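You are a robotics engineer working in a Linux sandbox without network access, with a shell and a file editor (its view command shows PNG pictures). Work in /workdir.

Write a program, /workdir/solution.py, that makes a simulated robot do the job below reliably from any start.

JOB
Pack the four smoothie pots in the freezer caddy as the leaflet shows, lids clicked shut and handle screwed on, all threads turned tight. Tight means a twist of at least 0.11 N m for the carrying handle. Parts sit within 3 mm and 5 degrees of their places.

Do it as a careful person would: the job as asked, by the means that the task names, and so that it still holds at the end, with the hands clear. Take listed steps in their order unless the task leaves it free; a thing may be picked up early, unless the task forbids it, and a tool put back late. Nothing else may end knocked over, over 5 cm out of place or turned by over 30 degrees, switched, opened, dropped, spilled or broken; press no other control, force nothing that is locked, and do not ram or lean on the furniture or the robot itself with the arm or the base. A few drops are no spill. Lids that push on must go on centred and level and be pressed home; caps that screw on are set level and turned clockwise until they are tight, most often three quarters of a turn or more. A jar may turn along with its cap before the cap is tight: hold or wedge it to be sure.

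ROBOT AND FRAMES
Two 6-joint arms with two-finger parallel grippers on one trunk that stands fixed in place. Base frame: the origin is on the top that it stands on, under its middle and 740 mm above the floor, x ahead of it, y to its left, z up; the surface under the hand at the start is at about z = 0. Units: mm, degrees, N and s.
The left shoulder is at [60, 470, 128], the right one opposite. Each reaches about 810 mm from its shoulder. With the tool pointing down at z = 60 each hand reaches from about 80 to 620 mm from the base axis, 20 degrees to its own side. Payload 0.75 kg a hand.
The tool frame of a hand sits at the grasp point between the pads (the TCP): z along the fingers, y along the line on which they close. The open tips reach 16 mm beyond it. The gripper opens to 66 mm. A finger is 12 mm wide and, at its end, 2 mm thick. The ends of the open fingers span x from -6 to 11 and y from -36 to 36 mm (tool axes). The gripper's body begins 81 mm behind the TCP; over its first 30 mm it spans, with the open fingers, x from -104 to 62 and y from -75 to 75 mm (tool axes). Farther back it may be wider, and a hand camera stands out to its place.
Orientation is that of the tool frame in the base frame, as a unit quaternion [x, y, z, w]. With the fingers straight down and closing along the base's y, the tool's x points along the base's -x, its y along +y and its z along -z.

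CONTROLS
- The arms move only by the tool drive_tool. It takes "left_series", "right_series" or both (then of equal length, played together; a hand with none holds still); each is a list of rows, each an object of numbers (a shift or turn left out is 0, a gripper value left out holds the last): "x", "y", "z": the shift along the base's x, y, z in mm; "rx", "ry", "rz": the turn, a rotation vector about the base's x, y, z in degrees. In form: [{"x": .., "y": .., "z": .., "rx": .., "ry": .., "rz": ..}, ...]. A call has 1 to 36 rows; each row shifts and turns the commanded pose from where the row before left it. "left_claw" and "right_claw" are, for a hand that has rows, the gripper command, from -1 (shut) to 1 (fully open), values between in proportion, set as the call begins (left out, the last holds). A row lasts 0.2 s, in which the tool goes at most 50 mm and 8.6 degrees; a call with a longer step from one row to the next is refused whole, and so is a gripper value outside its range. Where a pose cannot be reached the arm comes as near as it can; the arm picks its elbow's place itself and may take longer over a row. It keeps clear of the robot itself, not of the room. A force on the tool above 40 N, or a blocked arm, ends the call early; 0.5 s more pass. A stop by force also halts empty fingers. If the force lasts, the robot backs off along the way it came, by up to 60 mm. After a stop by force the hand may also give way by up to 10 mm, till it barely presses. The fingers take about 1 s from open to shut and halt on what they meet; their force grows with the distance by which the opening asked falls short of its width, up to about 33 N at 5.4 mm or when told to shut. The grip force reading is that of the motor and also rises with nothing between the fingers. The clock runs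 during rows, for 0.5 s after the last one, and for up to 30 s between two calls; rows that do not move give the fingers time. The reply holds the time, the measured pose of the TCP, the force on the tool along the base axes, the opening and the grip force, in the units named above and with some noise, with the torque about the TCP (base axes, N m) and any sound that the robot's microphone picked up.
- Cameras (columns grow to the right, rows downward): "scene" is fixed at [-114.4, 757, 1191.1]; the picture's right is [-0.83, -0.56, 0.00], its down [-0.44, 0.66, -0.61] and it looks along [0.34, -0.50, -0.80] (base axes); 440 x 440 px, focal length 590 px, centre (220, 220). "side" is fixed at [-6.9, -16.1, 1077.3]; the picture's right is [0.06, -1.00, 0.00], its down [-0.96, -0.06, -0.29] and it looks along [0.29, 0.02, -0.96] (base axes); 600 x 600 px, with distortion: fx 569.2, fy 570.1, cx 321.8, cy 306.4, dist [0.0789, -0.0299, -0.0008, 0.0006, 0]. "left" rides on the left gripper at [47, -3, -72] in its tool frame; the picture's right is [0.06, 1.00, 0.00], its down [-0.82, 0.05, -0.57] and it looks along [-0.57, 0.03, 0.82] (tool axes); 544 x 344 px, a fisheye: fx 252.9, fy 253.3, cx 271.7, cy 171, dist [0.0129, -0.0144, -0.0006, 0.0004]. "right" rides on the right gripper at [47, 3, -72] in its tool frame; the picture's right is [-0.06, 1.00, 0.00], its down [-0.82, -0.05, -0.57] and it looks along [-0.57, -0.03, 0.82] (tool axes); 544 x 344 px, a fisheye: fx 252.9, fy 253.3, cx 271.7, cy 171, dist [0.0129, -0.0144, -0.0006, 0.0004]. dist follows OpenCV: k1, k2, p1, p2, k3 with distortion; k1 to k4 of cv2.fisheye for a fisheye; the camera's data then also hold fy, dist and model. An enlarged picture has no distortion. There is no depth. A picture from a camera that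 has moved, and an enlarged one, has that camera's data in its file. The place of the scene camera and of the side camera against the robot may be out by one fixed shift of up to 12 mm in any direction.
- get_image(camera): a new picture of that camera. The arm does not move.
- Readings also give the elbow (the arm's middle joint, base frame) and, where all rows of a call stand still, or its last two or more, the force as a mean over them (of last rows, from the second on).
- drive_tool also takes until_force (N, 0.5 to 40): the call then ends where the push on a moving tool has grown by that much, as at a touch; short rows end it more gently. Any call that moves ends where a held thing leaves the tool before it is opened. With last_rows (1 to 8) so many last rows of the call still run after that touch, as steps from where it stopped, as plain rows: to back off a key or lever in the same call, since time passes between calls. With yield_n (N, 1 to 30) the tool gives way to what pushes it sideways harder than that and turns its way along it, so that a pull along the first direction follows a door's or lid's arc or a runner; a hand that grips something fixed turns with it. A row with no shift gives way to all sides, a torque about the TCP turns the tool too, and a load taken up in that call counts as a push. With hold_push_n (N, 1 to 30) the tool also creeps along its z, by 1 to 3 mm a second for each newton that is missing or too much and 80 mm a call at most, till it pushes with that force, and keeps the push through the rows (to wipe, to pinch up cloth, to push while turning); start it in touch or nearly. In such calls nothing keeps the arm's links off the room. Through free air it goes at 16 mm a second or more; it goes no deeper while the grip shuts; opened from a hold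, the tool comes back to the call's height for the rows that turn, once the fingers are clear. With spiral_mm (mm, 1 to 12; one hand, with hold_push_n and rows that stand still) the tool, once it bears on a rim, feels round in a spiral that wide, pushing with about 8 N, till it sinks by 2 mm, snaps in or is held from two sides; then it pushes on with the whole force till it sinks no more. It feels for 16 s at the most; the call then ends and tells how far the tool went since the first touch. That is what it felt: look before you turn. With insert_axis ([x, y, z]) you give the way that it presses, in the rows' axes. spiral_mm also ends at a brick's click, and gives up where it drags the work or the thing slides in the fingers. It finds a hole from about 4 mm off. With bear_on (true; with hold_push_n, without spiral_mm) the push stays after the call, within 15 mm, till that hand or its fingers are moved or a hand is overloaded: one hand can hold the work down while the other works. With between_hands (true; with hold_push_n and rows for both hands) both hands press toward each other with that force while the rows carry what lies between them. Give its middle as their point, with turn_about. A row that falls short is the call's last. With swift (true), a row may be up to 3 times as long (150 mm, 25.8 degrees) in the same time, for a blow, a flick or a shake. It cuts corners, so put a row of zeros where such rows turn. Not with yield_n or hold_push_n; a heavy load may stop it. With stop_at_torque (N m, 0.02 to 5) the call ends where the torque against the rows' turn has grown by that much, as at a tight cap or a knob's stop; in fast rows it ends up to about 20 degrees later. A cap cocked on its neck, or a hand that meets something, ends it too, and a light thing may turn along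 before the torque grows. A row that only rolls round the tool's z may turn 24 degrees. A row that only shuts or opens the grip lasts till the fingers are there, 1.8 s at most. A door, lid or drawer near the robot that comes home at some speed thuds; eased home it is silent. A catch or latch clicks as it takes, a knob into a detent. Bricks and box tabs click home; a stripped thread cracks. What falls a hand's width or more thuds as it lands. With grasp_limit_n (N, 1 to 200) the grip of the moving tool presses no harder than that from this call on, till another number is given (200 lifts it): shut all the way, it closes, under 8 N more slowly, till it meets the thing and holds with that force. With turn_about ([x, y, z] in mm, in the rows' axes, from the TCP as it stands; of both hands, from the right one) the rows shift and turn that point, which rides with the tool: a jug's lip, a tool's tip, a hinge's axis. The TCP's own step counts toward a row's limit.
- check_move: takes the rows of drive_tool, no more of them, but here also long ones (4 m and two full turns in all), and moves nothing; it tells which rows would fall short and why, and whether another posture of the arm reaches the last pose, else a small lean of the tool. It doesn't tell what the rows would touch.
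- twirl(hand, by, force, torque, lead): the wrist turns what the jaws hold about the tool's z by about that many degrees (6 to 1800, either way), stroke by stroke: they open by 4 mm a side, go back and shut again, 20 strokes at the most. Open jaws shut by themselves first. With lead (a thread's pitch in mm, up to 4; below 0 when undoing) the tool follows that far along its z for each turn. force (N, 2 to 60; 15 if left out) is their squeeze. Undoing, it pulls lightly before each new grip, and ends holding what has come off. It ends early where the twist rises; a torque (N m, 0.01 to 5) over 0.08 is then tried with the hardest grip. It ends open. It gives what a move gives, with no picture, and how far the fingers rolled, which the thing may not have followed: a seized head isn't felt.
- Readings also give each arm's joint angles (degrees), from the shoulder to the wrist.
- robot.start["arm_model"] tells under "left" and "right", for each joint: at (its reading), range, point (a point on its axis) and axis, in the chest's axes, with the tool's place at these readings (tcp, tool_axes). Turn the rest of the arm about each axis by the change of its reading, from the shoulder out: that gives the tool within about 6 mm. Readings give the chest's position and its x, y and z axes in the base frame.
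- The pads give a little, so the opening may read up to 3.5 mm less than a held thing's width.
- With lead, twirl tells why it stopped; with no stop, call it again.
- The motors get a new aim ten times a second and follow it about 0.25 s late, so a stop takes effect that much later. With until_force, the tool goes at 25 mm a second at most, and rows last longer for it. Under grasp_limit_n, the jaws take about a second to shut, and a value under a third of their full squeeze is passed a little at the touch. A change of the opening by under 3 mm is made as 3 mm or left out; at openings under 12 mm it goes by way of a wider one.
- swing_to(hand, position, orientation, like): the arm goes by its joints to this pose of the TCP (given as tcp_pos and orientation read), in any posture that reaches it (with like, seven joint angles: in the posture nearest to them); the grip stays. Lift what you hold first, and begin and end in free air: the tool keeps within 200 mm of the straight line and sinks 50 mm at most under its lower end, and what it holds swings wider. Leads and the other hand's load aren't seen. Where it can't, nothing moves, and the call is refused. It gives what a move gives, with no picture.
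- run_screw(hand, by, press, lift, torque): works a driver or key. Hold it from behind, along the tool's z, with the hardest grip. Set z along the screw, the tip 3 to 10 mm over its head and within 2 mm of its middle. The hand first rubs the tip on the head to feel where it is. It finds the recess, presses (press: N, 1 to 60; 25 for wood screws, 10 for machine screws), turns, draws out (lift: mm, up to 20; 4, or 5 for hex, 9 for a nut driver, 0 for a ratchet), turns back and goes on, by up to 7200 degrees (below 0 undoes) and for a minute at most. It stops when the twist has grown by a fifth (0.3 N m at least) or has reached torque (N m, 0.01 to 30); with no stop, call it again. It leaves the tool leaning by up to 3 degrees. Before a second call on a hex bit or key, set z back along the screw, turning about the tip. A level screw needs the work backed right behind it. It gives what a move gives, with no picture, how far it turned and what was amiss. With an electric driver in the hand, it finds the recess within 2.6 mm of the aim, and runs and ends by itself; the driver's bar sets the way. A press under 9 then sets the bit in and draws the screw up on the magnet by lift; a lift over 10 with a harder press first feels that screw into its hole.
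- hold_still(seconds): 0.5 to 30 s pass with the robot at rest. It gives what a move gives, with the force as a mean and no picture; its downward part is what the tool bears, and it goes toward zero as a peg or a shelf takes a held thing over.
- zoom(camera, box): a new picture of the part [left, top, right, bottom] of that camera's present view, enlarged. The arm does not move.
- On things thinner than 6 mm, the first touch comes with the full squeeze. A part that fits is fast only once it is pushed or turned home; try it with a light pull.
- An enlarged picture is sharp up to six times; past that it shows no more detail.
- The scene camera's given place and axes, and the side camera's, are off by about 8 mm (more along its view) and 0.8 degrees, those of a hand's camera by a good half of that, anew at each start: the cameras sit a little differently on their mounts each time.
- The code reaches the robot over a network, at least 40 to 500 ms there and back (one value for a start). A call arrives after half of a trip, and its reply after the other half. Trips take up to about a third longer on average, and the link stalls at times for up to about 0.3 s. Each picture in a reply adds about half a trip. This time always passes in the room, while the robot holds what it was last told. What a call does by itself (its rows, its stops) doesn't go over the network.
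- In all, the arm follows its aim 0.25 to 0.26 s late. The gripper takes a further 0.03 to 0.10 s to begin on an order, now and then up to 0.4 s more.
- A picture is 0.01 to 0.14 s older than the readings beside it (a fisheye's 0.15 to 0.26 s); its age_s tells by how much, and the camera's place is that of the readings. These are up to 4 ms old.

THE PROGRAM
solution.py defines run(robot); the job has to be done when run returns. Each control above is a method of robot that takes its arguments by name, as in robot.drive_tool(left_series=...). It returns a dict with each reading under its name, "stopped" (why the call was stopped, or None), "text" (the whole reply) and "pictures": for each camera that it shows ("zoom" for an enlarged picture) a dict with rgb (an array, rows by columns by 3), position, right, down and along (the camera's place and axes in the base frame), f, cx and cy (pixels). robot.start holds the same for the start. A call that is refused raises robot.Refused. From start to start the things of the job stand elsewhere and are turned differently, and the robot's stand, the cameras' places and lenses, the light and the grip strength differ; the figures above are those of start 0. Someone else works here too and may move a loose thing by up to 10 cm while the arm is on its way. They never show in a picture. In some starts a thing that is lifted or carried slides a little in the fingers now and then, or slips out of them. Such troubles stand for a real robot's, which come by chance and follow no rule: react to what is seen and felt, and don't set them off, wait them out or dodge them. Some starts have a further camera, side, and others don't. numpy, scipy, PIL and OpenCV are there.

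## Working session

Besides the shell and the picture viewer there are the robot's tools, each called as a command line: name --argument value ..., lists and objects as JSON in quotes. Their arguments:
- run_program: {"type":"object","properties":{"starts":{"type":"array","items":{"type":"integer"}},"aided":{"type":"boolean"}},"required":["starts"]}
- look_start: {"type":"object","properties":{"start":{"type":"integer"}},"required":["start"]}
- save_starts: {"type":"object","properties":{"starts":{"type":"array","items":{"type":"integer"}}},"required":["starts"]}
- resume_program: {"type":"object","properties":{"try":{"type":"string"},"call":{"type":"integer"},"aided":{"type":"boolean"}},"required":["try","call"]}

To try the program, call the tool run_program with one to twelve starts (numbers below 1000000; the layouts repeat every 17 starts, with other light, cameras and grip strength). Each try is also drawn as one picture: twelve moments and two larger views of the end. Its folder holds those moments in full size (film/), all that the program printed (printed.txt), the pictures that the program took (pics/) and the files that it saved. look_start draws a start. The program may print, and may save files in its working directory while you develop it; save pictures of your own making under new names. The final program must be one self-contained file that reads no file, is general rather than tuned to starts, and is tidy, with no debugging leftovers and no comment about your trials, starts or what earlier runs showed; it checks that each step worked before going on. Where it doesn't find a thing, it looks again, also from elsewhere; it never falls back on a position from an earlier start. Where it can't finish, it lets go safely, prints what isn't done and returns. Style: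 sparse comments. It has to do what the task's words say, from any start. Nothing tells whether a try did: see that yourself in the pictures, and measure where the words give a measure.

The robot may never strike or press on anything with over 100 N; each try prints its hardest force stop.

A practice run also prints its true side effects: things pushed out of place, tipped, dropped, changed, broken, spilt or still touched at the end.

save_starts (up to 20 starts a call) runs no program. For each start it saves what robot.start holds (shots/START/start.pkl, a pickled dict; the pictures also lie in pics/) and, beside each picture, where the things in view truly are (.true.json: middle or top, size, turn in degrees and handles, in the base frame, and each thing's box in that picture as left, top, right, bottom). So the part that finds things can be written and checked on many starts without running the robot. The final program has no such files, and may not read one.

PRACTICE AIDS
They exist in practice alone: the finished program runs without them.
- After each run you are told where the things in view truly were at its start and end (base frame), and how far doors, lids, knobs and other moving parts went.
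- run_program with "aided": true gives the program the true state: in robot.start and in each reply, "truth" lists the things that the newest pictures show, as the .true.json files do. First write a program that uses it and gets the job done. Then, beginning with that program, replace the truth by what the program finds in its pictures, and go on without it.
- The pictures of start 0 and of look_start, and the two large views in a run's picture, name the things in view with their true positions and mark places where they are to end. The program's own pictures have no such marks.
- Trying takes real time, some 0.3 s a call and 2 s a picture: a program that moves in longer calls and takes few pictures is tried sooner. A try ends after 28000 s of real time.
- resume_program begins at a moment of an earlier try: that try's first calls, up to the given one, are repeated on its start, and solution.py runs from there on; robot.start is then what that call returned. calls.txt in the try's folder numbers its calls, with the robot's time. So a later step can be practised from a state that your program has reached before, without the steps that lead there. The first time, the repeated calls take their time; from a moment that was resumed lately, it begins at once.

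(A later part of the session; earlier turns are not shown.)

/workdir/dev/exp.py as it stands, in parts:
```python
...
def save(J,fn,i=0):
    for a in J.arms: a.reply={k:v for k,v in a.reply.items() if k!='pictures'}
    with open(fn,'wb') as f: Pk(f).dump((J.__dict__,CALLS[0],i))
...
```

View /workdir/runs/047_start130/film.png

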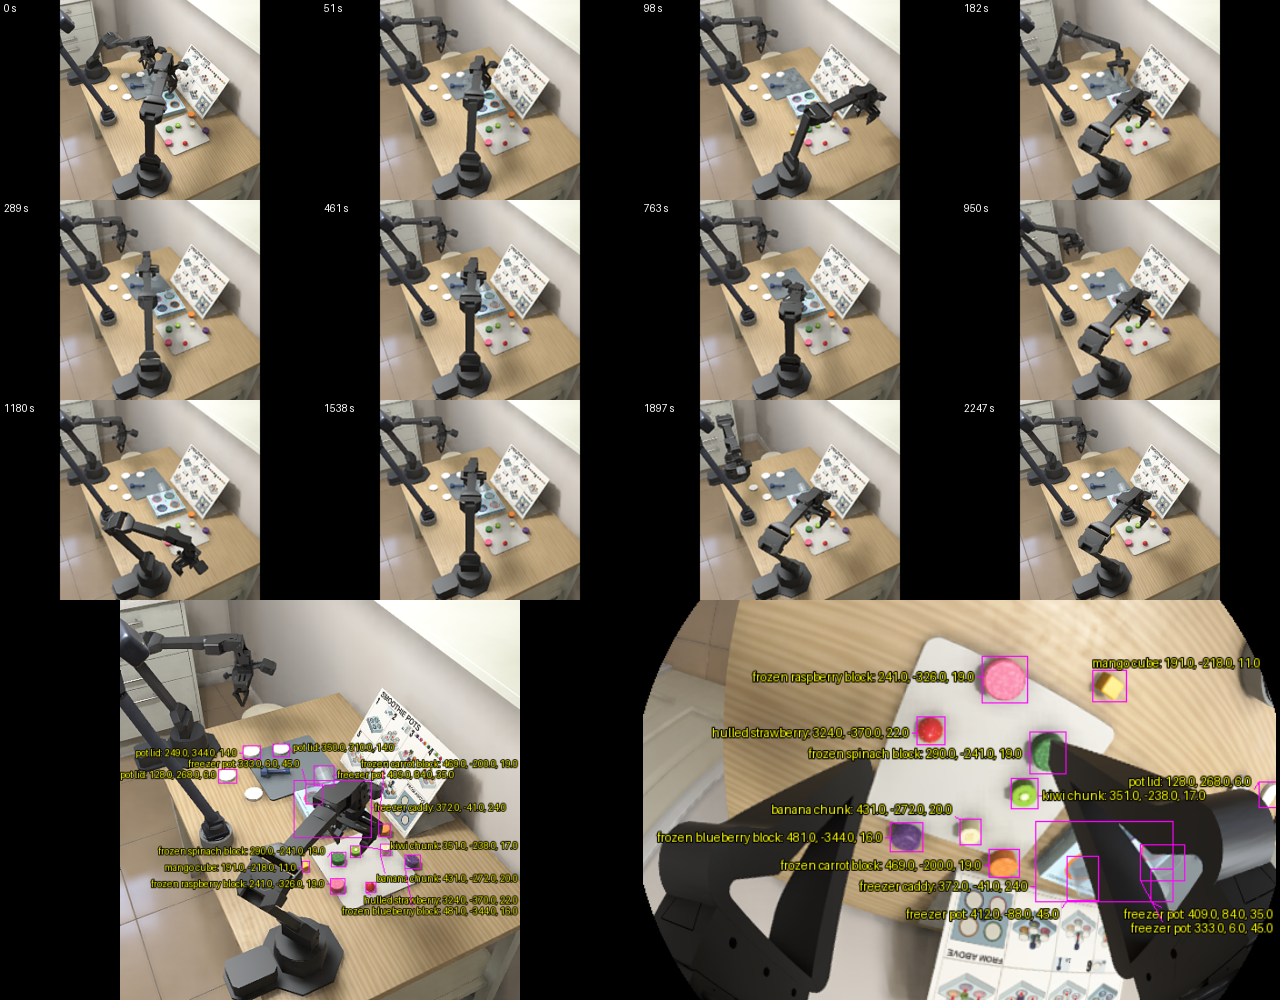

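```bash
cd /workdir; ls runs/047_start130 runs/047_start130/pics | head -30; cat runs/047_start130/printed.txt; wc -l src/*.py; sed -n 235,300p runs/047_start130/calls.txt | cut -c1-200
```

```text
runs/047_start130:
calls.txt
film
film.png
pics
printed.txt
solution.py

runs/047_start130/pics:
000_left.json
000_left.png
000_right.json
000_right.png
000_scene.json
000_scene.png
000_side.json
000_side.png
008_left.json
008_left.png
010_zoom.json
010_zoom.png
013_zoom.json
013_zoom.png
016_zoom.json
016_zoom.png
018_zoom.json
018_zoom.png
021_zoom.json
021_zoom.png
023_zoom.json
Stopped because the pot was not found. Not done: pot in the purple well; spinach block in its pot; carrot block in its pot; raspberry block in its pot; blueberry block in its pot; banana in its pot; mango in its pot; strawberry in its pot; kiwi in its pot; lid on the green pot; that lid clicked shut; lid on the orange pot; that lid clicked shut; lid on the pink pot; that lid clicked shut; lid on the purple pot; that lid clicked shut; handle on the stud; handle turned tight.
   217 src/a_base.py
   350 src/b_arm.py
   121 src/c_caddy.py
   153 src/d_spot.py
   315 src/e_fit.py
   134 src/f_room.py
   151 src/g_setup.py
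   146 src/h_find.py
   226 src/i_hands.py
   160 src/j_place.py
   294 src/k_job.py
  2267 total
235 421.4 s drive_tool
236 421.9 s zoom
237 425.2 s drive_tool
238 425.6 s zoom
239 430.9 s drive_tool
240 431.4 s zoom
241 461.4 s drive_tool
242 461.8 s get_image
243 463.8 s drive_tool
244 464.3 s get_image
245 466.3 s drive_tool
246 466.8 s get_image
247 476.0 s drive_tool
248 479.8 s drive_tool
249 480.2 s zoom
250 486.0 s drive_tool
251 486.4 s zoom
252 491.9 s drive_tool
253 494.9 s drive_tool
254 495.3 s zoom
255 500.8 s drive_tool
256 501.3 s zoom
257 507.8 s drive_tool
258 508.3 s zoom
259 513.8 s drive_tool
260 514.2 s zoom
261 520.4 s drive_tool
262 524.4 s drive_tool
263 524.9 s zoom
264 530.3 s drive_tool
265 530.7 s zoom
266 536.3 s drive_tool
267 538.7 s drive_tool
268 539.2 s get_image
269 542.2 s drive_tool
270 542.6 s get_image
271 545.7 s drive_tool
272 546.1 s get_image
273 547.9 s drive_tool
274 550.6 s drive_tool
275 553.0 s drive_tool
276 553.5 s get_image
277 556.6 s drive_tool
278 557.1 s get_image
279 559.1 s drive_tool
280 559.5 s get_image
281 562.0 s drive_tool
282 562.4 s get_image
283 564.2 s drive_tool
284 564.7 s get_image
285 567.1 s drive_tool
286 567.6 s get_image
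287 569.4 s drive_tool
288 569.9 s get_image
289 572.7 s drive_tool
290 575.1 s drive_tool
291 575.6 s get_image
292 578.6 s drive_tool
293 579.1 s get_image
294 582.1 s drive_tool
295 582.5 s get_image
296 584.4 s drive_tool
297 584.8 s get_image
298 586.0 s drive_tool
299 587.7 s drive_tool
300 589.5 s drive_tool
```

```bash
cd /workdir; cat src/h_find.py
```

```text
def apart(found):
    """The places of the best three poses that are not just the same."""
    places = []
    for pose, score in found:
        if all(norm(pose[:3, 3] - place) > 25 for place, _ in places):
            places.append((pose[:3, 3], score))
    return places[:3]


class Finder(Setup):
    """Finds the loose parts and measures how they lie."""

    def wide_views(self, arm, points):
        return [arm.look() for point in points if self.face(arm, point, 290)]

    def survey(self):
        stations = ((190, 0), (190, -50), (190, -100), (340, -95), (340, -65),
                    (480, -55), (480, -30), (340, -35), (340, -5), (480, -5))
        return [view for arm in self.arms[::-1] for view in self.wide_views(
            arm, [arm.shoulder * [1, 1, 0] + yawed(arm.sign * way) @ [reach, 0, 0] for reach, way in stations])]

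    def taken(self, points, kind, but=None):
        """Where no new part of this kind can be."""
        out = self.room.off_limits(points) | self.room.on_caddy(points, 7)
        for other in self.room.things:
            if other is not but and (other.kind is kind or kind is POT):
                out |= norm(points[..., :2] - other.at[:2]) < (other.kind.radius + 20 if kind is POT else 25)
        return out

    def take_stock(self):
        room, views = self.room, self.survey()
        room.leaflet, room.leaflet_half, room.bare = spot_leaflet(views)[0], LEAFLET_HALF, bare_top(views)
        found = spot([HANDLE, LID, *FILLINGS], views, MIDDLE, SPAN, 3.0, lambda at: self.taken(at, None))
        room.things = [Thing(kind, place) for kind, places in found.items()
                       for place, _ in places[:4 if kind is LID else 1]]
        places = spot([POT], views, MIDDLE, SPAN, 2.0, lambda at: self.taken(at, POT))[POT]
        room.things += [Thing(POT, place) for place, _ in places[:4]]
        log("stock", [(t.kind.name, t.at[:2].round()) for t in room.things], [round(s, 2) for _, s in places])  #dev
        spare = [place for place, _ in places[4:]]
        for thing in room.things[:1] + room.things[-4:]:
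            while not self.inspect(thing, brief=True):
                if thing.kind is not POT or not spare:
                    self.search(thing)
                    break
                thing.assume(spare.pop(0))

    def look_at(self, arm, thing, margin=16.0):
        bounds = thing.kind.cloud[::4] + margin * unit(thing.kind.cloud[::4])
        if not thing.measured:
            bounds = circle(thing.kind.radius + margin + (85 if thing.kind is HANDLE else 12), 0, 12)
        view = arm.look(carry(thing.pose, bounds))
        return hide_caddy(view, self.room.caddy) if thing.kind is POT and self.room.on_caddy(thing.at, 25) else view

    def inspect(self, thing, brief=False):
        """Measures a loose part from two sides; tells whether it is there."""
        views, kind, arm = [], thing.kind, self.nearest(thing.at)
        aloft, share = self.room.on_caddy(thing.at), 0
        if aloft and thing.at[2] < WELL_FLOOR + kind.half - 5:
            return False
        steeper = 13 * (aloft and kind is not POT)
        for distance, slant, yaw in ((200, 22 - steeper, -35), (150, 36 - steeper, 35))[:2 - brief]:
            if not self.face(arm, thing.at, distance + 70 * (kind is HANDLE), slant, yaw):
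                continue
            views.append(self.look_at(arm, thing, 40 if kind is HANDLE else 18))
            pose, share = locate(kind, views, thing.at, () if aloft else (0, BOARD))
            log("  inspect", kind.name, round(share, 2), pose[:3, 3], "tilt", round(tilt_of(pose), 1), view=(kind, pose, views[-1]))  #dev
            # One view of a clear pot can mislead.
            if kind is POT and len(views) == 1 and not brief and 0.3 < share < 0.75:
                continue
            if share < (0.3 if kind is HANDLE else 0.4 if aloft else 0.5):
                return False
            thing.pose, thing.measured = pose, True
        if not share:
            return False
        if tilt_of(thing.pose) < (9 if kind in (MANGO, STRAWBERRY) else 4):
            level = frame(swing(thing.pose[:3, 2], UP) @ thing.pose[:3, :3], thing.at)
            if kind is HANDLE and not aloft:
                level[2, 3] = self.room.floor(thing.at[None])[0] + kind.half
            thing.pose = fit(kind, views, level, (5, 5, 0.1 if kind is HANDLE else 5, 0.01, 0.01, 10))[0]
        if self.wrong_way_up(arm, thing, views, share):
            thing.pose = flipped(thing.pose)
            log("  flipped", tilt_of(thing.pose))  #dev
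        return True

    def wrong_way_up(self, arm, thing, views, share):
        """Tells the ends of a part apart, which its outline does not; looks from more sides if need be."""
        kind, tilt = thing.kind, tilt_of(thing.pose)
        if kind is POT:
            return tilt < 30 and share < 0.8 and np.mean([milkiness(view, thing.pose) for view in views]) > 0.25
        if kind not in (BANANA, KIWI, LID):
            # A block lies on its edge with the top end a little lower.
            return kind in BLOCKS.values() and 80 < tilt < 90
        for yaw in (0, -80, 80):
            if not top_end(kind, views, thing.pose) and self.face(arm, thing.at, 160, 45, yaw):
                views.append(self.look_at(arm, thing))
        return top_end(kind, views, thing.pose) < 0

    def on_top(self, thing, last, far):
        """Likely places of a lost part on the top: round where it last was, or anywhere."""
        kind, arm = thing.kind, self.nearest(last)
        out = unit((last - arm.shoulder) * [1, 1, 0])
        views = self.survey() if far else self.wide_views(arm, [last + yawed(way) @ out * 70 for way in (60, 180, 300)])
        centre, half = (MIDDLE, SPAN) if far else (last, 200)
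        keep_out = partial(self.taken, kind=kind, but=thing)
        places = spot([kind], views, centre, half, 2.0, keep_out)[kind][:3]
        if kind is POT:
            toppled_pots = spot_pots(views, centre, half, (0, BOARD), [*range(10, 90, 10)] + [90] * 9, keep_out)
            return [found for found in places if found[1] > 0.7] + apart(toppled_pots)
        if kind in (LID, HANDLE):
            places[1:1] = spot([kind], views, centre, half, 2.0, keep_out, 52 if kind is LID else 92)[kind][:3]
        return places

    def on_deck(self, thing):
        """Likely places of a part that has fallen onto the caddy."""
        room = self.room
        centre, arm = room.caddy[:3, 3] + UP * 50, self.nearest(room.caddy[:3, 3])
        views = [arm.look(box=[140, 0, 404, 264]) for slant, yaw in ((8, 0), (28, 50), (28, -50))
                 if self.face(arm, centre, 240, slant, yaw)]
        known = [other for other in room.things if other.kind is thing.kind and other.well]
        if not views:
            return []
        if thing.kind is POT:
            views = [hide_caddy(view, room.caddy) for view in views]
            found = spot_pots(views, centre, 130, range(14, 44, 2), range(0, 91, 5),
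                              lambda at: np.any([norm((at - other.at)[:, :2]) < 45 for other in known], 0))
            return [(place, score) for place, score in apart(found) if score > 0.26]
        found = spot_fallen(thing.kind, views, room.caddy, [other.cloud for other in known])
        return [(place, score) for place, score in found if score > 0.3]

    def search(self, thing):
        """Looks for a part where it may have fallen or been put, then over the whole top."""
        last = thing.at * [1, 1, 0]
        fellows = [other for other in self.room.things if other.kind is thing.kind and other is not thing]
        looks = [partial(self.on_top, thing, last, False), partial(self.on_top, thing, last, True)]
        looks.insert(0 if self.room.on_caddy(last, 15) else 1, partial(self.on_deck, thing))
        for look in looks:
            places = look()
            log("search", thing.kind.name, look.func.__name__, [(p.round(), round(s, 2)) for p, s in places])  #dev
            for place, _ in places:
                thing.assume(place)
                if self.inspect(thing) and all(norm(thing.at - other.at) > 1.4 * thing.kind.half for other in fellows):
                    return
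        thing.assume(last[:2])
        raise Trouble("the %s was not found" % thing.kind.name)
```

```bash
cd /workdir; ls runs/047_start130/pics/*.png | sed 's/.*\///' | awk -F_ '$1>=225 && $1<=330' | tr '\n' ' '; python - <<'E'
from PIL import Image, ImageDraw
import glob,os
fs=[f for f in sorted(glob.glob('runs/047_start130/pics/*.png')) if 225<=int(os.path.basename(f).split('_')[0])<=297]
W=300;H=220
cols=6
im=Image.new('RGB',(cols*W,((len(fs)+cols-1)//cols)*H))
d=ImageDraw.Draw(im)
for i,f in enumerate(fs):
    p=Image.open(f).convert('RGB'); p.thumbnail((W,H))
    im.paste(p,((i%cols)*W,(i//cols)*H)); d.text(((i%cols)*W+2,(i//cols)*H+2),os.path.basename(f),fill=(255,0,0))
im.save('/tmp/m.png')
E
```

```text
225_zoom.png 231_zoom.png 234_zoom.png 238_zoom.png 247_zoom.png 250_zoom.png 252_zoom.png 254_zoom.png 263_zoom.png 271_zoom.png 274_zoom.png 277_zoom.png 279_zoom.png 282_right.png 284_right.png 286_right.png 289_zoom.png 292_zoom.png 295_zoom.png 297_zoom.png 299_zoom.png 302_zoom.png 305_zoom.png 307_zoom.png 310_right.png 313_right.png 315_right.png 319_right.png 321_right.png 323_right.png 325_right.png 327_right.png 329_right.png 
```

View /tmp/m.png

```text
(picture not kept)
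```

```bash
cd /workdir; cat src/i_hands.py src/j_place.py
```

```text
# ---------------------------------------------------------------- handling parts

PINCH = np.array([0.0, 0.0, 13.0])
LOAD_BOX = [112, 0, 432, 320]


class Grip:
    """Fingers that pinch a part across its axis and lean from it by so many degrees."""

    def __init__(self, arm, kind, lean, spare=15):
        self.arm, self.lean = arm, lean
        self.width, height, pinch = 2 * kind.radius, (kind.half - kind.bite) * (abs(lean) < 90), PINCH
        if kind is HANDLE and lean:
            self.width, height = SHAFT, -12.0
        elif kind is HANDLE:
            pinch = carry(inverse(arm.flange), PINCH) * [1, 0, 1]
        self.opening = min(OPEN, self.width + spare)
        rot = turn([0, -lean, 0]) @ DOWN
        self.held = inverse(frame(rot, UP * height - rot @ pinch))


def spins(arm, kind, pose):
    """The poses that a part might as well have as this one."""
    if kind.square:
        return [pose @ frame(yawed(spin)) for spin in range(0, 360, 90)]
    tilt = tilt_of(pose)
    rot = yawed(bearing(pose[:3, 2]) if tilt > 1 else arm.azimuth(pose[:3, 3])) @ turn([0, tilt, 0])
    return [frame(rot @ yawed(spin), pose[:3, 3]) for spin in range(0, 360, 15 if tilt > 1 else 20)]


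def least(options):
    return min(options, key=lambda option: option[0], default=(np.inf, None))


class Hands(Finder):
    """Plans grips, and picks up, carries and sets down single parts."""

    def strain(self, grip, pose, but, resting=0.0):
        """How awkward or tight it is to hold a part at this pose; infinite where it can't be done."""
        arm, tool = grip.arm, pose @ inverse(grip.held)
        if tool[2, 2] > -0.4 or norm(carry(tool, WRIST) + UP * 12 - arm.shoulder) > 598:
            return np.inf
        points = hand_points(round(grip.opening))
        body, points = points[:, 2] < -60, carry(tool, points)
        above = points[:, 2] - np.maximum(self.room.floor(points), resting)
        fingers, rest = self.room.gap(points[~body], but), min(self.room.gap(points[body], but), above[body].min())
        q = arm.solve(tool) if fingers > -3 and rest > 2 and above.min() > -5.5 else None
        if q is None:
            return np.inf
        tight = max(14 - min(fingers, rest), 0) / 4 + 3 * max(2 - fingers, 0) + max(1.5 - above.min(), 0)
        return (tight + max(25 - arm.shoulder_gap(tool), 0) / 3 + stretch(q) + max(q[2] - 150, 0) / 15
                + max(35 - q[4], 0) / 15 + abs(q[3]) / 100 + abs(q[5]) / 250)

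    def best(self, grip, poses, but):
        return least((self.strain(grip, pose, but), pose) for pose in poses)

    def pick_strain(self, grip, thing, pose):
        """The best way round to grip a part at this pose; ways that have missed it count against."""
        def missed(spun):
            return sum(np.trace((spun @ inverse(grip.held))[:3, :3] @ rot.T) > 2.7 for rot in thing.missed)

        resting = carry(pose, thing.kind.cloud)[:, 2].min() - 1
        return least((self.strain(grip, spun, [thing], resting) + 2 * missed(spun), spun)
                     for spun in spins(grip.arm, thing.kind, pose))

    def finishes(self, thing, target, well):
        """The grips with which a part can be brought to the target, as (strain, grip, its pose there)."""
        kind, options = thing.kind, []
        for arm in self.arms:
            for lean in (0,) if kind is HANDLE else range(-24, 49, 8):
                grip, poses = Grip(arm, kind, lean), spins(arm, kind, self.room.caddy @ target)
                if kind is HANDLE:
                    strain = norm(self.room.caddy[:2, 3] - arm.shoulder[:2]) / 20 - 25
                    options += [(strain, grip, poses[0])] * int(strain < 4)
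                    continue
                strain, pose = self.best(grip, poses, [thing] + self.room.in_well(well))
                strain += abs(lean) / 12 + thing.tried.count((arm.side, lean))
                options += [(strain, grip, pose)] * int(strain < np.inf)
        return sorted(options, key=lambda option: option[0])

    def plan_relay(self, thing, finishes):
        """The best way to stand a part on the bare top so that one of these grips can take it from there."""
        kind, starts = thing.kind, []
        leans = [lean for lean in range(-152, 153, 8) if kind is not HANDLE or not 0 < abs(lean) < 44]
        # An upturned part is first brought onto its edge.
        tips = sorted({0, kind.rights // 2, kind.rights}) + [65, 91] * int(tilt_of(thing.pose) > 110)
        spare = 5 if self.room.on_caddy(thing.at) else 15
        for grip in (Grip(arm, kind, lean, spare) for arm in self.arms for lean in leans):
            strain, pose = self.pick_strain(grip, thing, thing.pose)
            starts += [(strain + abs(grip.lean) / 20, grip, pose)] * int(strain < np.inf)
        starts.sort(key=lambda option: option[0])
        best, places = (np.inf,), self.room.clearings(thing)
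        for last, final, _ in finishes[:1] + [f for f in finishes if f[1].arm is not finishes[0][1].arm][:1]:
            for first, grip, pose in starts[:6] + sorted(starts[6:], key=lambda option: abs(option[1].lean))[:3]:
                def remoteness(place):
                    reaches = np.array([norm(place[:2] - each.arm.shoulder[:2]) for each in (grip, final)])
                    return abs(reaches - 400).sum() + 0.2 * norm(place - thing.at)

                for place in sorted(places, key=remoteness)[:24:2]:
                    if first + last > best[0] - 1.5:
                        break
                    strain = first + last + self.pick_strain(final, thing, rested(kind, np.eye(3), place, 0))[0]
                    strain += 3 * sum(norm(place[:2] - other) < 90 for other in thing.unreached)
                    for tip in tips:
                        if strain + tip / 7 < best[0] and abs(grip.lean) - tip < 62:
                            tipped = turn([0, np.sign(grip.lean) * tip, 0])
                            poses = [rested(kind, yawed(grip.arm.azimuth(place) + way) @ tipped, place, 0)
                                     for way in range(0, 360, 30)]
                            more, down = self.best(grip, poses, [thing])
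                            best = least([best, (strain + tip / 7 + more, grip, pose, down)])
        return best

    def fetch(self, thing, target, well=None):
        """Gets a part into a hand that can bring it to the target; gives the arm and the target, turned to suit."""
        for relays in range(5):
            if not self.inspect(thing):
                self.search(thing)
            finishes = self.finishes(thing, target, well)
            if not finishes:
                raise Trouble("no hand can reach the place for the %s" % thing.kind.name)
            direct = (np.inf,)
            for last, grip, end in finishes:
                if last < direct[0]:
                    first, pose = self.pick_strain(grip, thing, thing.pose)
                    direct = least([direct, (first + last, grip, pose, end)])
            # A filling has to fall dead level, and a pot's open end shows best when it stands: both are stood up first.
            askew = tilt_of(thing.pose) > (1 if thing.kind in FILLINGS else 45 if thing.kind is POT else 180)
            penalty = -50 if askew and relays < 4 else 5 + 10 * relays
            relay = self.plan_relay(thing, finishes) if direct[0] > finishes[0][0] + penalty else (np.inf,)
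            log("plan", thing.kind.name, "direct", direct[0], len(direct) > 1 and direct[1] and (direct[1].arm.side, direct[1].lean), "relay", relay[0], len(relay) > 1 and relay[1] and (relay[1].arm.side, relay[1].lean, relay[3][:3, 3], tilt_of(relay[3])))  #dev
            if direct[0] < relay[0] + penalty:
                _, grip, pose, end = direct
                self.pick(grip, thing, pose)
                thing.tried.append((grip.arm.side, grip.lean))
                return grip.arm, inverse(self.room.caddy) @ end
            if relay[0] == np.inf:
                break
            _, grip, pose, down = relay
            self.pick(grip, thing, pose)
            thing.unreached.append(down[:2, 3])
            self.set_down(grip.arm, down)
            thing.unreached.pop()
            thing.pose = toppled(thing.kind, down)
        raise Trouble("the %s can't be gripped where it lies" % thing.kind.name)

    def pick(self, grip, thing, pose):
        arm, kind, thing.pose = grip.arm, thing.kind, pose
        tool = pose @ inverse(grip.held)
        thing.missed.append(tool[:3, :3])
        clear = min(thing.cloud[:, 2].max() - carry(tool, PINCH)[2], 26) + 8
        self.travel(arm, self.raised(arm, tool, tool[2, 3] + clear + 18), grip.opening)
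        view = self.look_at(arm, thing, 12)
        pose, share = fit(kind, [view], slide(kind, view, pose, 4)[0], (2, 2, 1, 0.3, 0.3, 2), first=pose)
        log("  above", round(share, 2), difference(pose, thing.pose), view=(kind, pose, view))  #dev
        if share < (0.45 if len(thing.missed) < 3 else 0.25):
            raise Trouble("the %s is no longer where it was" % kind.name)
        thing.pose = thing.origin = pose
        tool = pose @ inverse(grip.held)
        arm.settle(self.raised(arm, tool, tool[2, 3] + clear), 1.5, 3, 4)
        arm.go(moved(tool, UP * 2), 8)
        miss = arm.settle(tool, 0.9, 1.0, 6, 0.3 if kind in FILLINGS else 0.7)
        if abs(miss[2]) > 4 or norm(miss[:2]) > 3:
            raise Trouble("the fingers do not get round the %s" % kind.name)
        arm.jaws(0, grasp_limit_n=kind.force)
        log("  gripped", miss, "w", arm.width, arm.q)  #dev
        if abs(arm.width + 2 - grip.width) > 5:
            raise Trouble("the %s is not between the fingers" % kind.name)
        thing.missed.pop()
        view = arm.look(box=LOAD_BOX)
        held, side = inverse(view.tool) @ pose, np.eye(3)[1]
        held = frame(swing(held[:3, 1], side) @ held[:3, :3], held[:3, 3] * (1 - side))
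        pose, thing.share = self.fit_load(arm, kind, view, view.tool @ held)
        log("  reference", round(thing.share, 2), difference(inverse(view.tool) @ pose, held), view=(kind, pose, view))  #dev
        arm.load, thing.grip = thing, grip
        thing.held = thing.gripped = frame(held[:3, :3], (inverse(view.tool) @ pose)[:3, 3])
        self.rise(arm, 30)

    def fit_load(self, arm, kind, view, pose, across=1.0):
        """Fits a held part across the line of sight, and its swing about the pads if it is one that swings."""
        axes = view.tool[:3, :3] @ swing(UP, (inverse(view.tool) @ pose)[:3, 3] - arm.mount[:3, 3])
        turns = (0.1, 0.1, 0.1) if kind in FILLINGS else (1, 3, 1)
        return fit(kind, [view], pose, (across, 0.3, 0.15, *turns), axes)

    def in_hand(self, arm, view):
        """Measures how the load sits in the fingers, and whether it has slid in them."""
        thing, tool = arm.load, view.tool
        kind, first = thing.kind, tool @ thing.gripped
        pose, share = self.fit_load(arm, kind, view, first)
        if share < 0.6 * thing.share or norm((pose - first)[:3, 3]) > 0.8:
            pinch, best = carry(tool, PINCH), share + 0.08
            slid = [moved(frame(turn(tool[:3, 1] * pivot), pinch) @ frame(pos=-pinch) @ first, -UP * down)
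                    for pivot in ((0,) if kind in FILLINGS else (-12, -6, 0, 6, 12))
                    for down in (0, 1.5, 3, 4.5, 6, 8, 10)]
            for guess in sorted(slid, key=lambda guess: -slide(kind, view, guess, 1)[1])[:4]:
                other, better = self.fit_load(arm, kind, view, guess)
                if better > best:
                    pose, share, best, thing.gripped = other, better, better, inverse(tool) @ other
                    log("  SLID", difference(pose, first))  #dev
        log("  in hand", round(share, 2), "w", arm.width, difference(inverse(tool) @ pose, thing.gripped), view=(kind, pose, view))  #dev
        if share < max(0.15, 0.4 * thing.share) or abs(arm.width + 2 - thing.grip.width) > 5:
            raise Trouble("the %s does not sit right in the fingers" % kind.name)
        thing.pose, thing.held = pose, inverse(tool) @ pose

    def let_go(self, arm, width):
        """Opens the fingers to this width and draws the hand up."""
        thing, arm.load = arm.load, None
        thing.pose, thing.held = arm.pose @ thing.held, None
        arm.jaws(min(width, OPEN))
        self.rise(arm, 14, 6)
        self.rise(arm, 25)

    def set_down(self, arm, pose):
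        thing = arm.load
        tool = pose @ inverse(thing.held)
        self.travel(arm, self.raised(arm, tool, tool[2, 3] + 25))
        try:
            self.in_hand(arm, arm.look(box=LOAD_BOX))
        except Trouble:
            pose = moved(pose, UP * 2)
        tool = pose @ inverse(thing.held)
        arm.go(moved(tool, UP * 4), 8)
        arm.settle(tool, 2.5, 1.0, 5)
        log("  set down", difference(tool, arm.pose), arm.q)  #dev
        self.let_go(arm, 2 * thing.kind.radius + (20 if thing.kind is HANDLE else 12))


class Placer(Hands):
    """Lines parts up with their places on the caddy, and looks how they sit there."""

    def __init__(self, robot):
        super().__init__(robot)
        self.centres = {well: [np.array(at, float)] for well, at in [*WELLS.items(), ("stud", (0, 0))]}

    def seat(self, well, height, on=None):
        """A place in the caddy's frame: amid the well and what is stacked in it, or on one layer of that stack."""
        return frame(pos=(*(np.mean(self.centres[well], 0) if on is None else self.centres[well][on]), height))

    def sight(self, arm, target):
        """Looks at the caddy; gives the tool pose that puts the load, or else the tool, at the target."""
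        view = arm.look(box=LOAD_BOX)
        if arm.load is None:
            return self.caddy_in(view) @ target
        self.in_hand(arm, view)
        caddy = self.caddy_in(view)
        log("  load at", (inverse(caddy) @ arm.load.pose)[:3, 3] - target[:3, 3], truth=(arm.load, target))  #dev
        return caddy @ target @ inverse(arm.load.held)

    def line_up(self, arm, target, above, across, along, level=1.5):
        """Moves and looks in turn till the load is this far above its target; gives the tool pose at the target."""
        for slack in (1, 1, 1, 1, 1.3, 1.6, 2, 2.5, 3):
            goal = self.sight(arm, target)
            pose = self.raised(arm, goal, goal[2, 3] + above)
            miss = difference(pose, arm.pose)
            if max(norm(miss[:2]) / across, abs(miss[2]) / along, norm(miss[3:5]) / level, abs(miss[5]) / 2) < slack:
                log("  lined up", miss, arm.q)  #dev
                return goal
            arm.settle(pose, 0.75 * across, 0.75 * along, 8, 0.6 * level)
        raise Trouble("the %s hand can't be lined up with the caddy" % arm.side)

    def hover(self, arm, target, over, across=0.8):
        """Brings the load over its target, with its foot at the height over; gives the tool pose at the target."""
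        foot = target[2, 3] - arm.load.kind.half
        goal = self.room.caddy @ target @ inverse(arm.load.held)
        self.travel(arm, self.raised(arm, goal, goal[2, 3] + RIM + 20 - foot))
        goal = self.sight(arm, target)
        arm.go(self.raised(arm, goal, goal[2, 3] + over + 2 - foot), 10)
        arm.settle(self.raised(arm, goal, goal[2, 3] + over - foot), across, 1.2, 4)
        return self.line_up(arm, target, over - foot, across, 1.5)

    def seated(self, thing, seat, spread, well=None):
        """Looks whether a part is at its seat, and where those under it in the well are.

        Gives its pose in the seat's frame, or None.
        """
        kind, point = thing.kind, carry(self.room.caddy, seat[:3, 3]) + UP * 20
        distance, slant = (220, 32) if kind is HANDLE else (150, 0) if kind in FILLINGS else (160, 20)
        arms = sorted(self.arms, key=lambda arm: norm((point - arm.shoulder)[:2]) - 1000 * (arm is self.active))
        if not any(self.face(arm, point, distance, slant, 0, most) for most in (8, 48) for arm in arms):
            raise Trouble("the %s can't be looked at" % kind.name)
        view = self.active.look(box=[150, 0, 394, 244])
        caddy = self.caddy_in(view)
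        for under in self.room.in_well(well) if well else ():
            layer, reach = (1, 2) if under.kind is POT else (2, 5)
            first = caddy @ self.seat(well, under.at[2], layer)
            pose = slide(under.kind, view, first, reach)[0]
            pose, share = fit(under.kind, [view], pose, (3, 3, 0.1, 0.1, 0.1, 1), first=first)
            log("  under", under.kind.name, round(share, 2), (inverse(caddy) @ pose)[:2, 3] - WELLS[well])  #dev
            if share > 0.4:
                self.centres[well][layer] = (inverse(caddy) @ pose)[:2, 3]
        first = caddy @ seat
        pose = fit(kind, [view], slide(kind, view, first, 2 if kind is POT else 9)[0], spread, first=first)[0]
        share, off = agreement(kind, [view], pose), inverse(first) @ pose
        log("  seated", kind.name, round(share, 2), off[:3, 3], "tilt", round(tilt_of(off), 1), "yaw", round(wrap(bearing(off[:3, 0]), 90), 1), self.active.side, thing.grip and thing.grip.lean, view=(kind, pose, view), truth=(thing, seat))  #dev
        if share < (0.4 if kind is POT else 0.3):
            return None
        thing.pose, thing.measured = self.room.caddy @ seat @ off, True
        return off

    def clearance(self, inside, outside, well):
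        """How far one finger in a pot and one beside it stay from the pots, the deck and the stud (caddy's frame)."""
        walls = norm(outside[:, None, :2] - [self.centres[name][1] for name in WELLS]) - POT.radius
        own = POT_INSIDE - norm(inside[:, :2] - self.centres[well][1])
        return min(np.maximum(own, inside[:, 2] - RIM).min(), np.maximum(walls.min(1), outside[:, 2] - RIM).min(),
                   np.maximum(norm(outside[:, :2]) - 7, outside[:, 2] - STUD).min(), outside[:, 2].min() - DECK)

    def nudges(self, kind, well, pose, shift, on_top):
        """Ways for a finger in the pot to shift a part by a change of the opening: (strain, tool, opening, change)."""
        way, across = unit(shift), np.cross(UP, unit(shift))
        sink = 0 if on_top else 7.5 if kind is STRAWBERRY else 3.5
        senses, rolls = ((1, -1), (0,)) if on_top else ((1,), range(-12, 13, 6))
        for side, opens, roll, lean, width in product((-1, 1), senses, rolls, range(-24, 25, 8), (16, 26, 36)):
            y = side * opens * way
            rot = turn(across * roll) @ turn(way * lean) @ np.c_[np.cross(UP, y), y, -UP]
            inside, outside = (finger_end(width, s) @ rot.T for s in (side, -side))
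            tip = inside[:6].mean(0)
            tip[2] = inside[:6, 2].min() if on_top else tip[2]
            options = []
            for a, b in product(range(-8, 9, 4), repeat=2) if on_top else product((0.5, 1.0, 1.6), (-2, 0, 2)):
                tool = frame(rot, pose[:3, 3] + UP * (kind.half - sink) + across * b + way * a * on_top - tip)
                stroke = norm(shift) + a * (not on_top)
                if not on_top:
                    gap = side_gap(kind, inverse(tool) @ pose, width, side)
                    tool[:3, 3] += way * (gap / np.cos(np.radians(roll)) - a)
                elif np.hypot(a, abs(b) + 6) > kind.radius:
                    continue
                room = min(self.clearance(inside + tool[:3, 3] + t * way, outside + tool[:3, 3] - t * way, well)
                           for t in (0, stroke))
                if room > 0.3:
                    tight = 3 * max(2 - room, 0) + (np.hypot(a, b) / 8 if on_top else 2 * (1.6 - a) + abs(b) / 4)
                    options.append((tight + max(roll / 4, -roll / 24) + abs(lean) / 12, tool, width, side, opens))
            yield from sorted(options, key=lambda option: option[0])[:1]

    def nudge(self, thing, well, shift, on_top):
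        """Shifts a filling in its pot with one finger, which pushes its side or drags it by its top."""
        kind, pose = thing.kind, inverse(self.room.caddy) @ thing.pose

        def options():
            for strain, target, *rest in self.nudges(kind, well, pose, shift, on_top):
                for arm in self.arms:
                    tool = self.room.caddy @ target
                    q, back = (arm.solve(tool @ frame(pos=-UP * out)) for out in (0, 45))
                    if q is not None and back is not None and self.room.gap(carry(tool, hand_points(36)[-80:])) > 6:
                        yield strain + stretch(back) + abs(q[5]) / 250 + (arm is not self.active), arm, target, *rest

        strain, *choice = least(options())
        if strain == np.inf:
            return False
        arm, target, width, side, opens = choice
        log("  nudge", kind.name, shift, "on top" if on_top else "side", round(strain, 1), arm.side, width, side, opens, "z", target[:3, 2])  #dev
        depth = (RIM + 4 - carry(target, PINCH)[2]) / -target[2, 2]
        above = target @ frame(pos=-UP * depth)
        self.travel(arm, self.raised(arm, self.room.caddy @ above, above[2, 3] + 25), width)
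        arm.go(self.room.caddy @ above, 8)
        self.line_up(arm, above, 0, 1.2, 2)
        goal = self.sight(arm, target)
        short = 3.0 if on_top else 8.5 if kind is STRAWBERRY else 5.0
        arm.go(goal @ frame(pos=-UP * (short + 2)), 5)
        goal = self.line_up(arm, target @ frame(pos=-UP * short), 0, 1.1 if on_top else 0.7, 1.5)
        goal = goal @ frame(pos=UP * short)
        arm.go(goal, 2)
        if on_top:
            before = arm.pose  #dev
            arm.bear_down(arm.solve(goal), 2)
            log("  pressed", difference(arm.pose, goal), difference(arm.pose, before), arm.force)  #dev
            before = arm.pose  #dev
            arm.jaws(arm.width + opens * max(2 * norm(shift), 3.2))
            log("  dragged", difference(arm.pose, before)[:3] @ self.room.caddy[:3, :3], arm.width, arm.force)  #dev
        else:
            arm.settle(goal, 0.8, 0.8, 3)
            tool = target @ inverse(self.sight(arm, target)) @ arm.pose
            gap = side_gap(kind, inverse(tool) @ pose, arm.width, side)
            log("  beside", gap, difference(tool, target))  #dev
            arm.jaws(arm.width + max(2 * (max(gap, 0) + norm(shift)), 3.2))
            arm.jaws(arm.width - 3.5)
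        lifted = arm.pose
        arm.go(lifted @ frame(pos=-UP * 6), 1.5)
        arm.go(lifted @ frame(pos=-UP * depth), 6)
        return True


def side_gap(kind, pose, width, side):
    """How far a part at this pose in the tool frame is from the back of one finger."""
    _, y, z = carry(pose, kind.cloud).T
    return np.min((side * y - width / 2 - 2 - TAPER * (TIP - z))[z < TIP + 0.5], initial=30)
```

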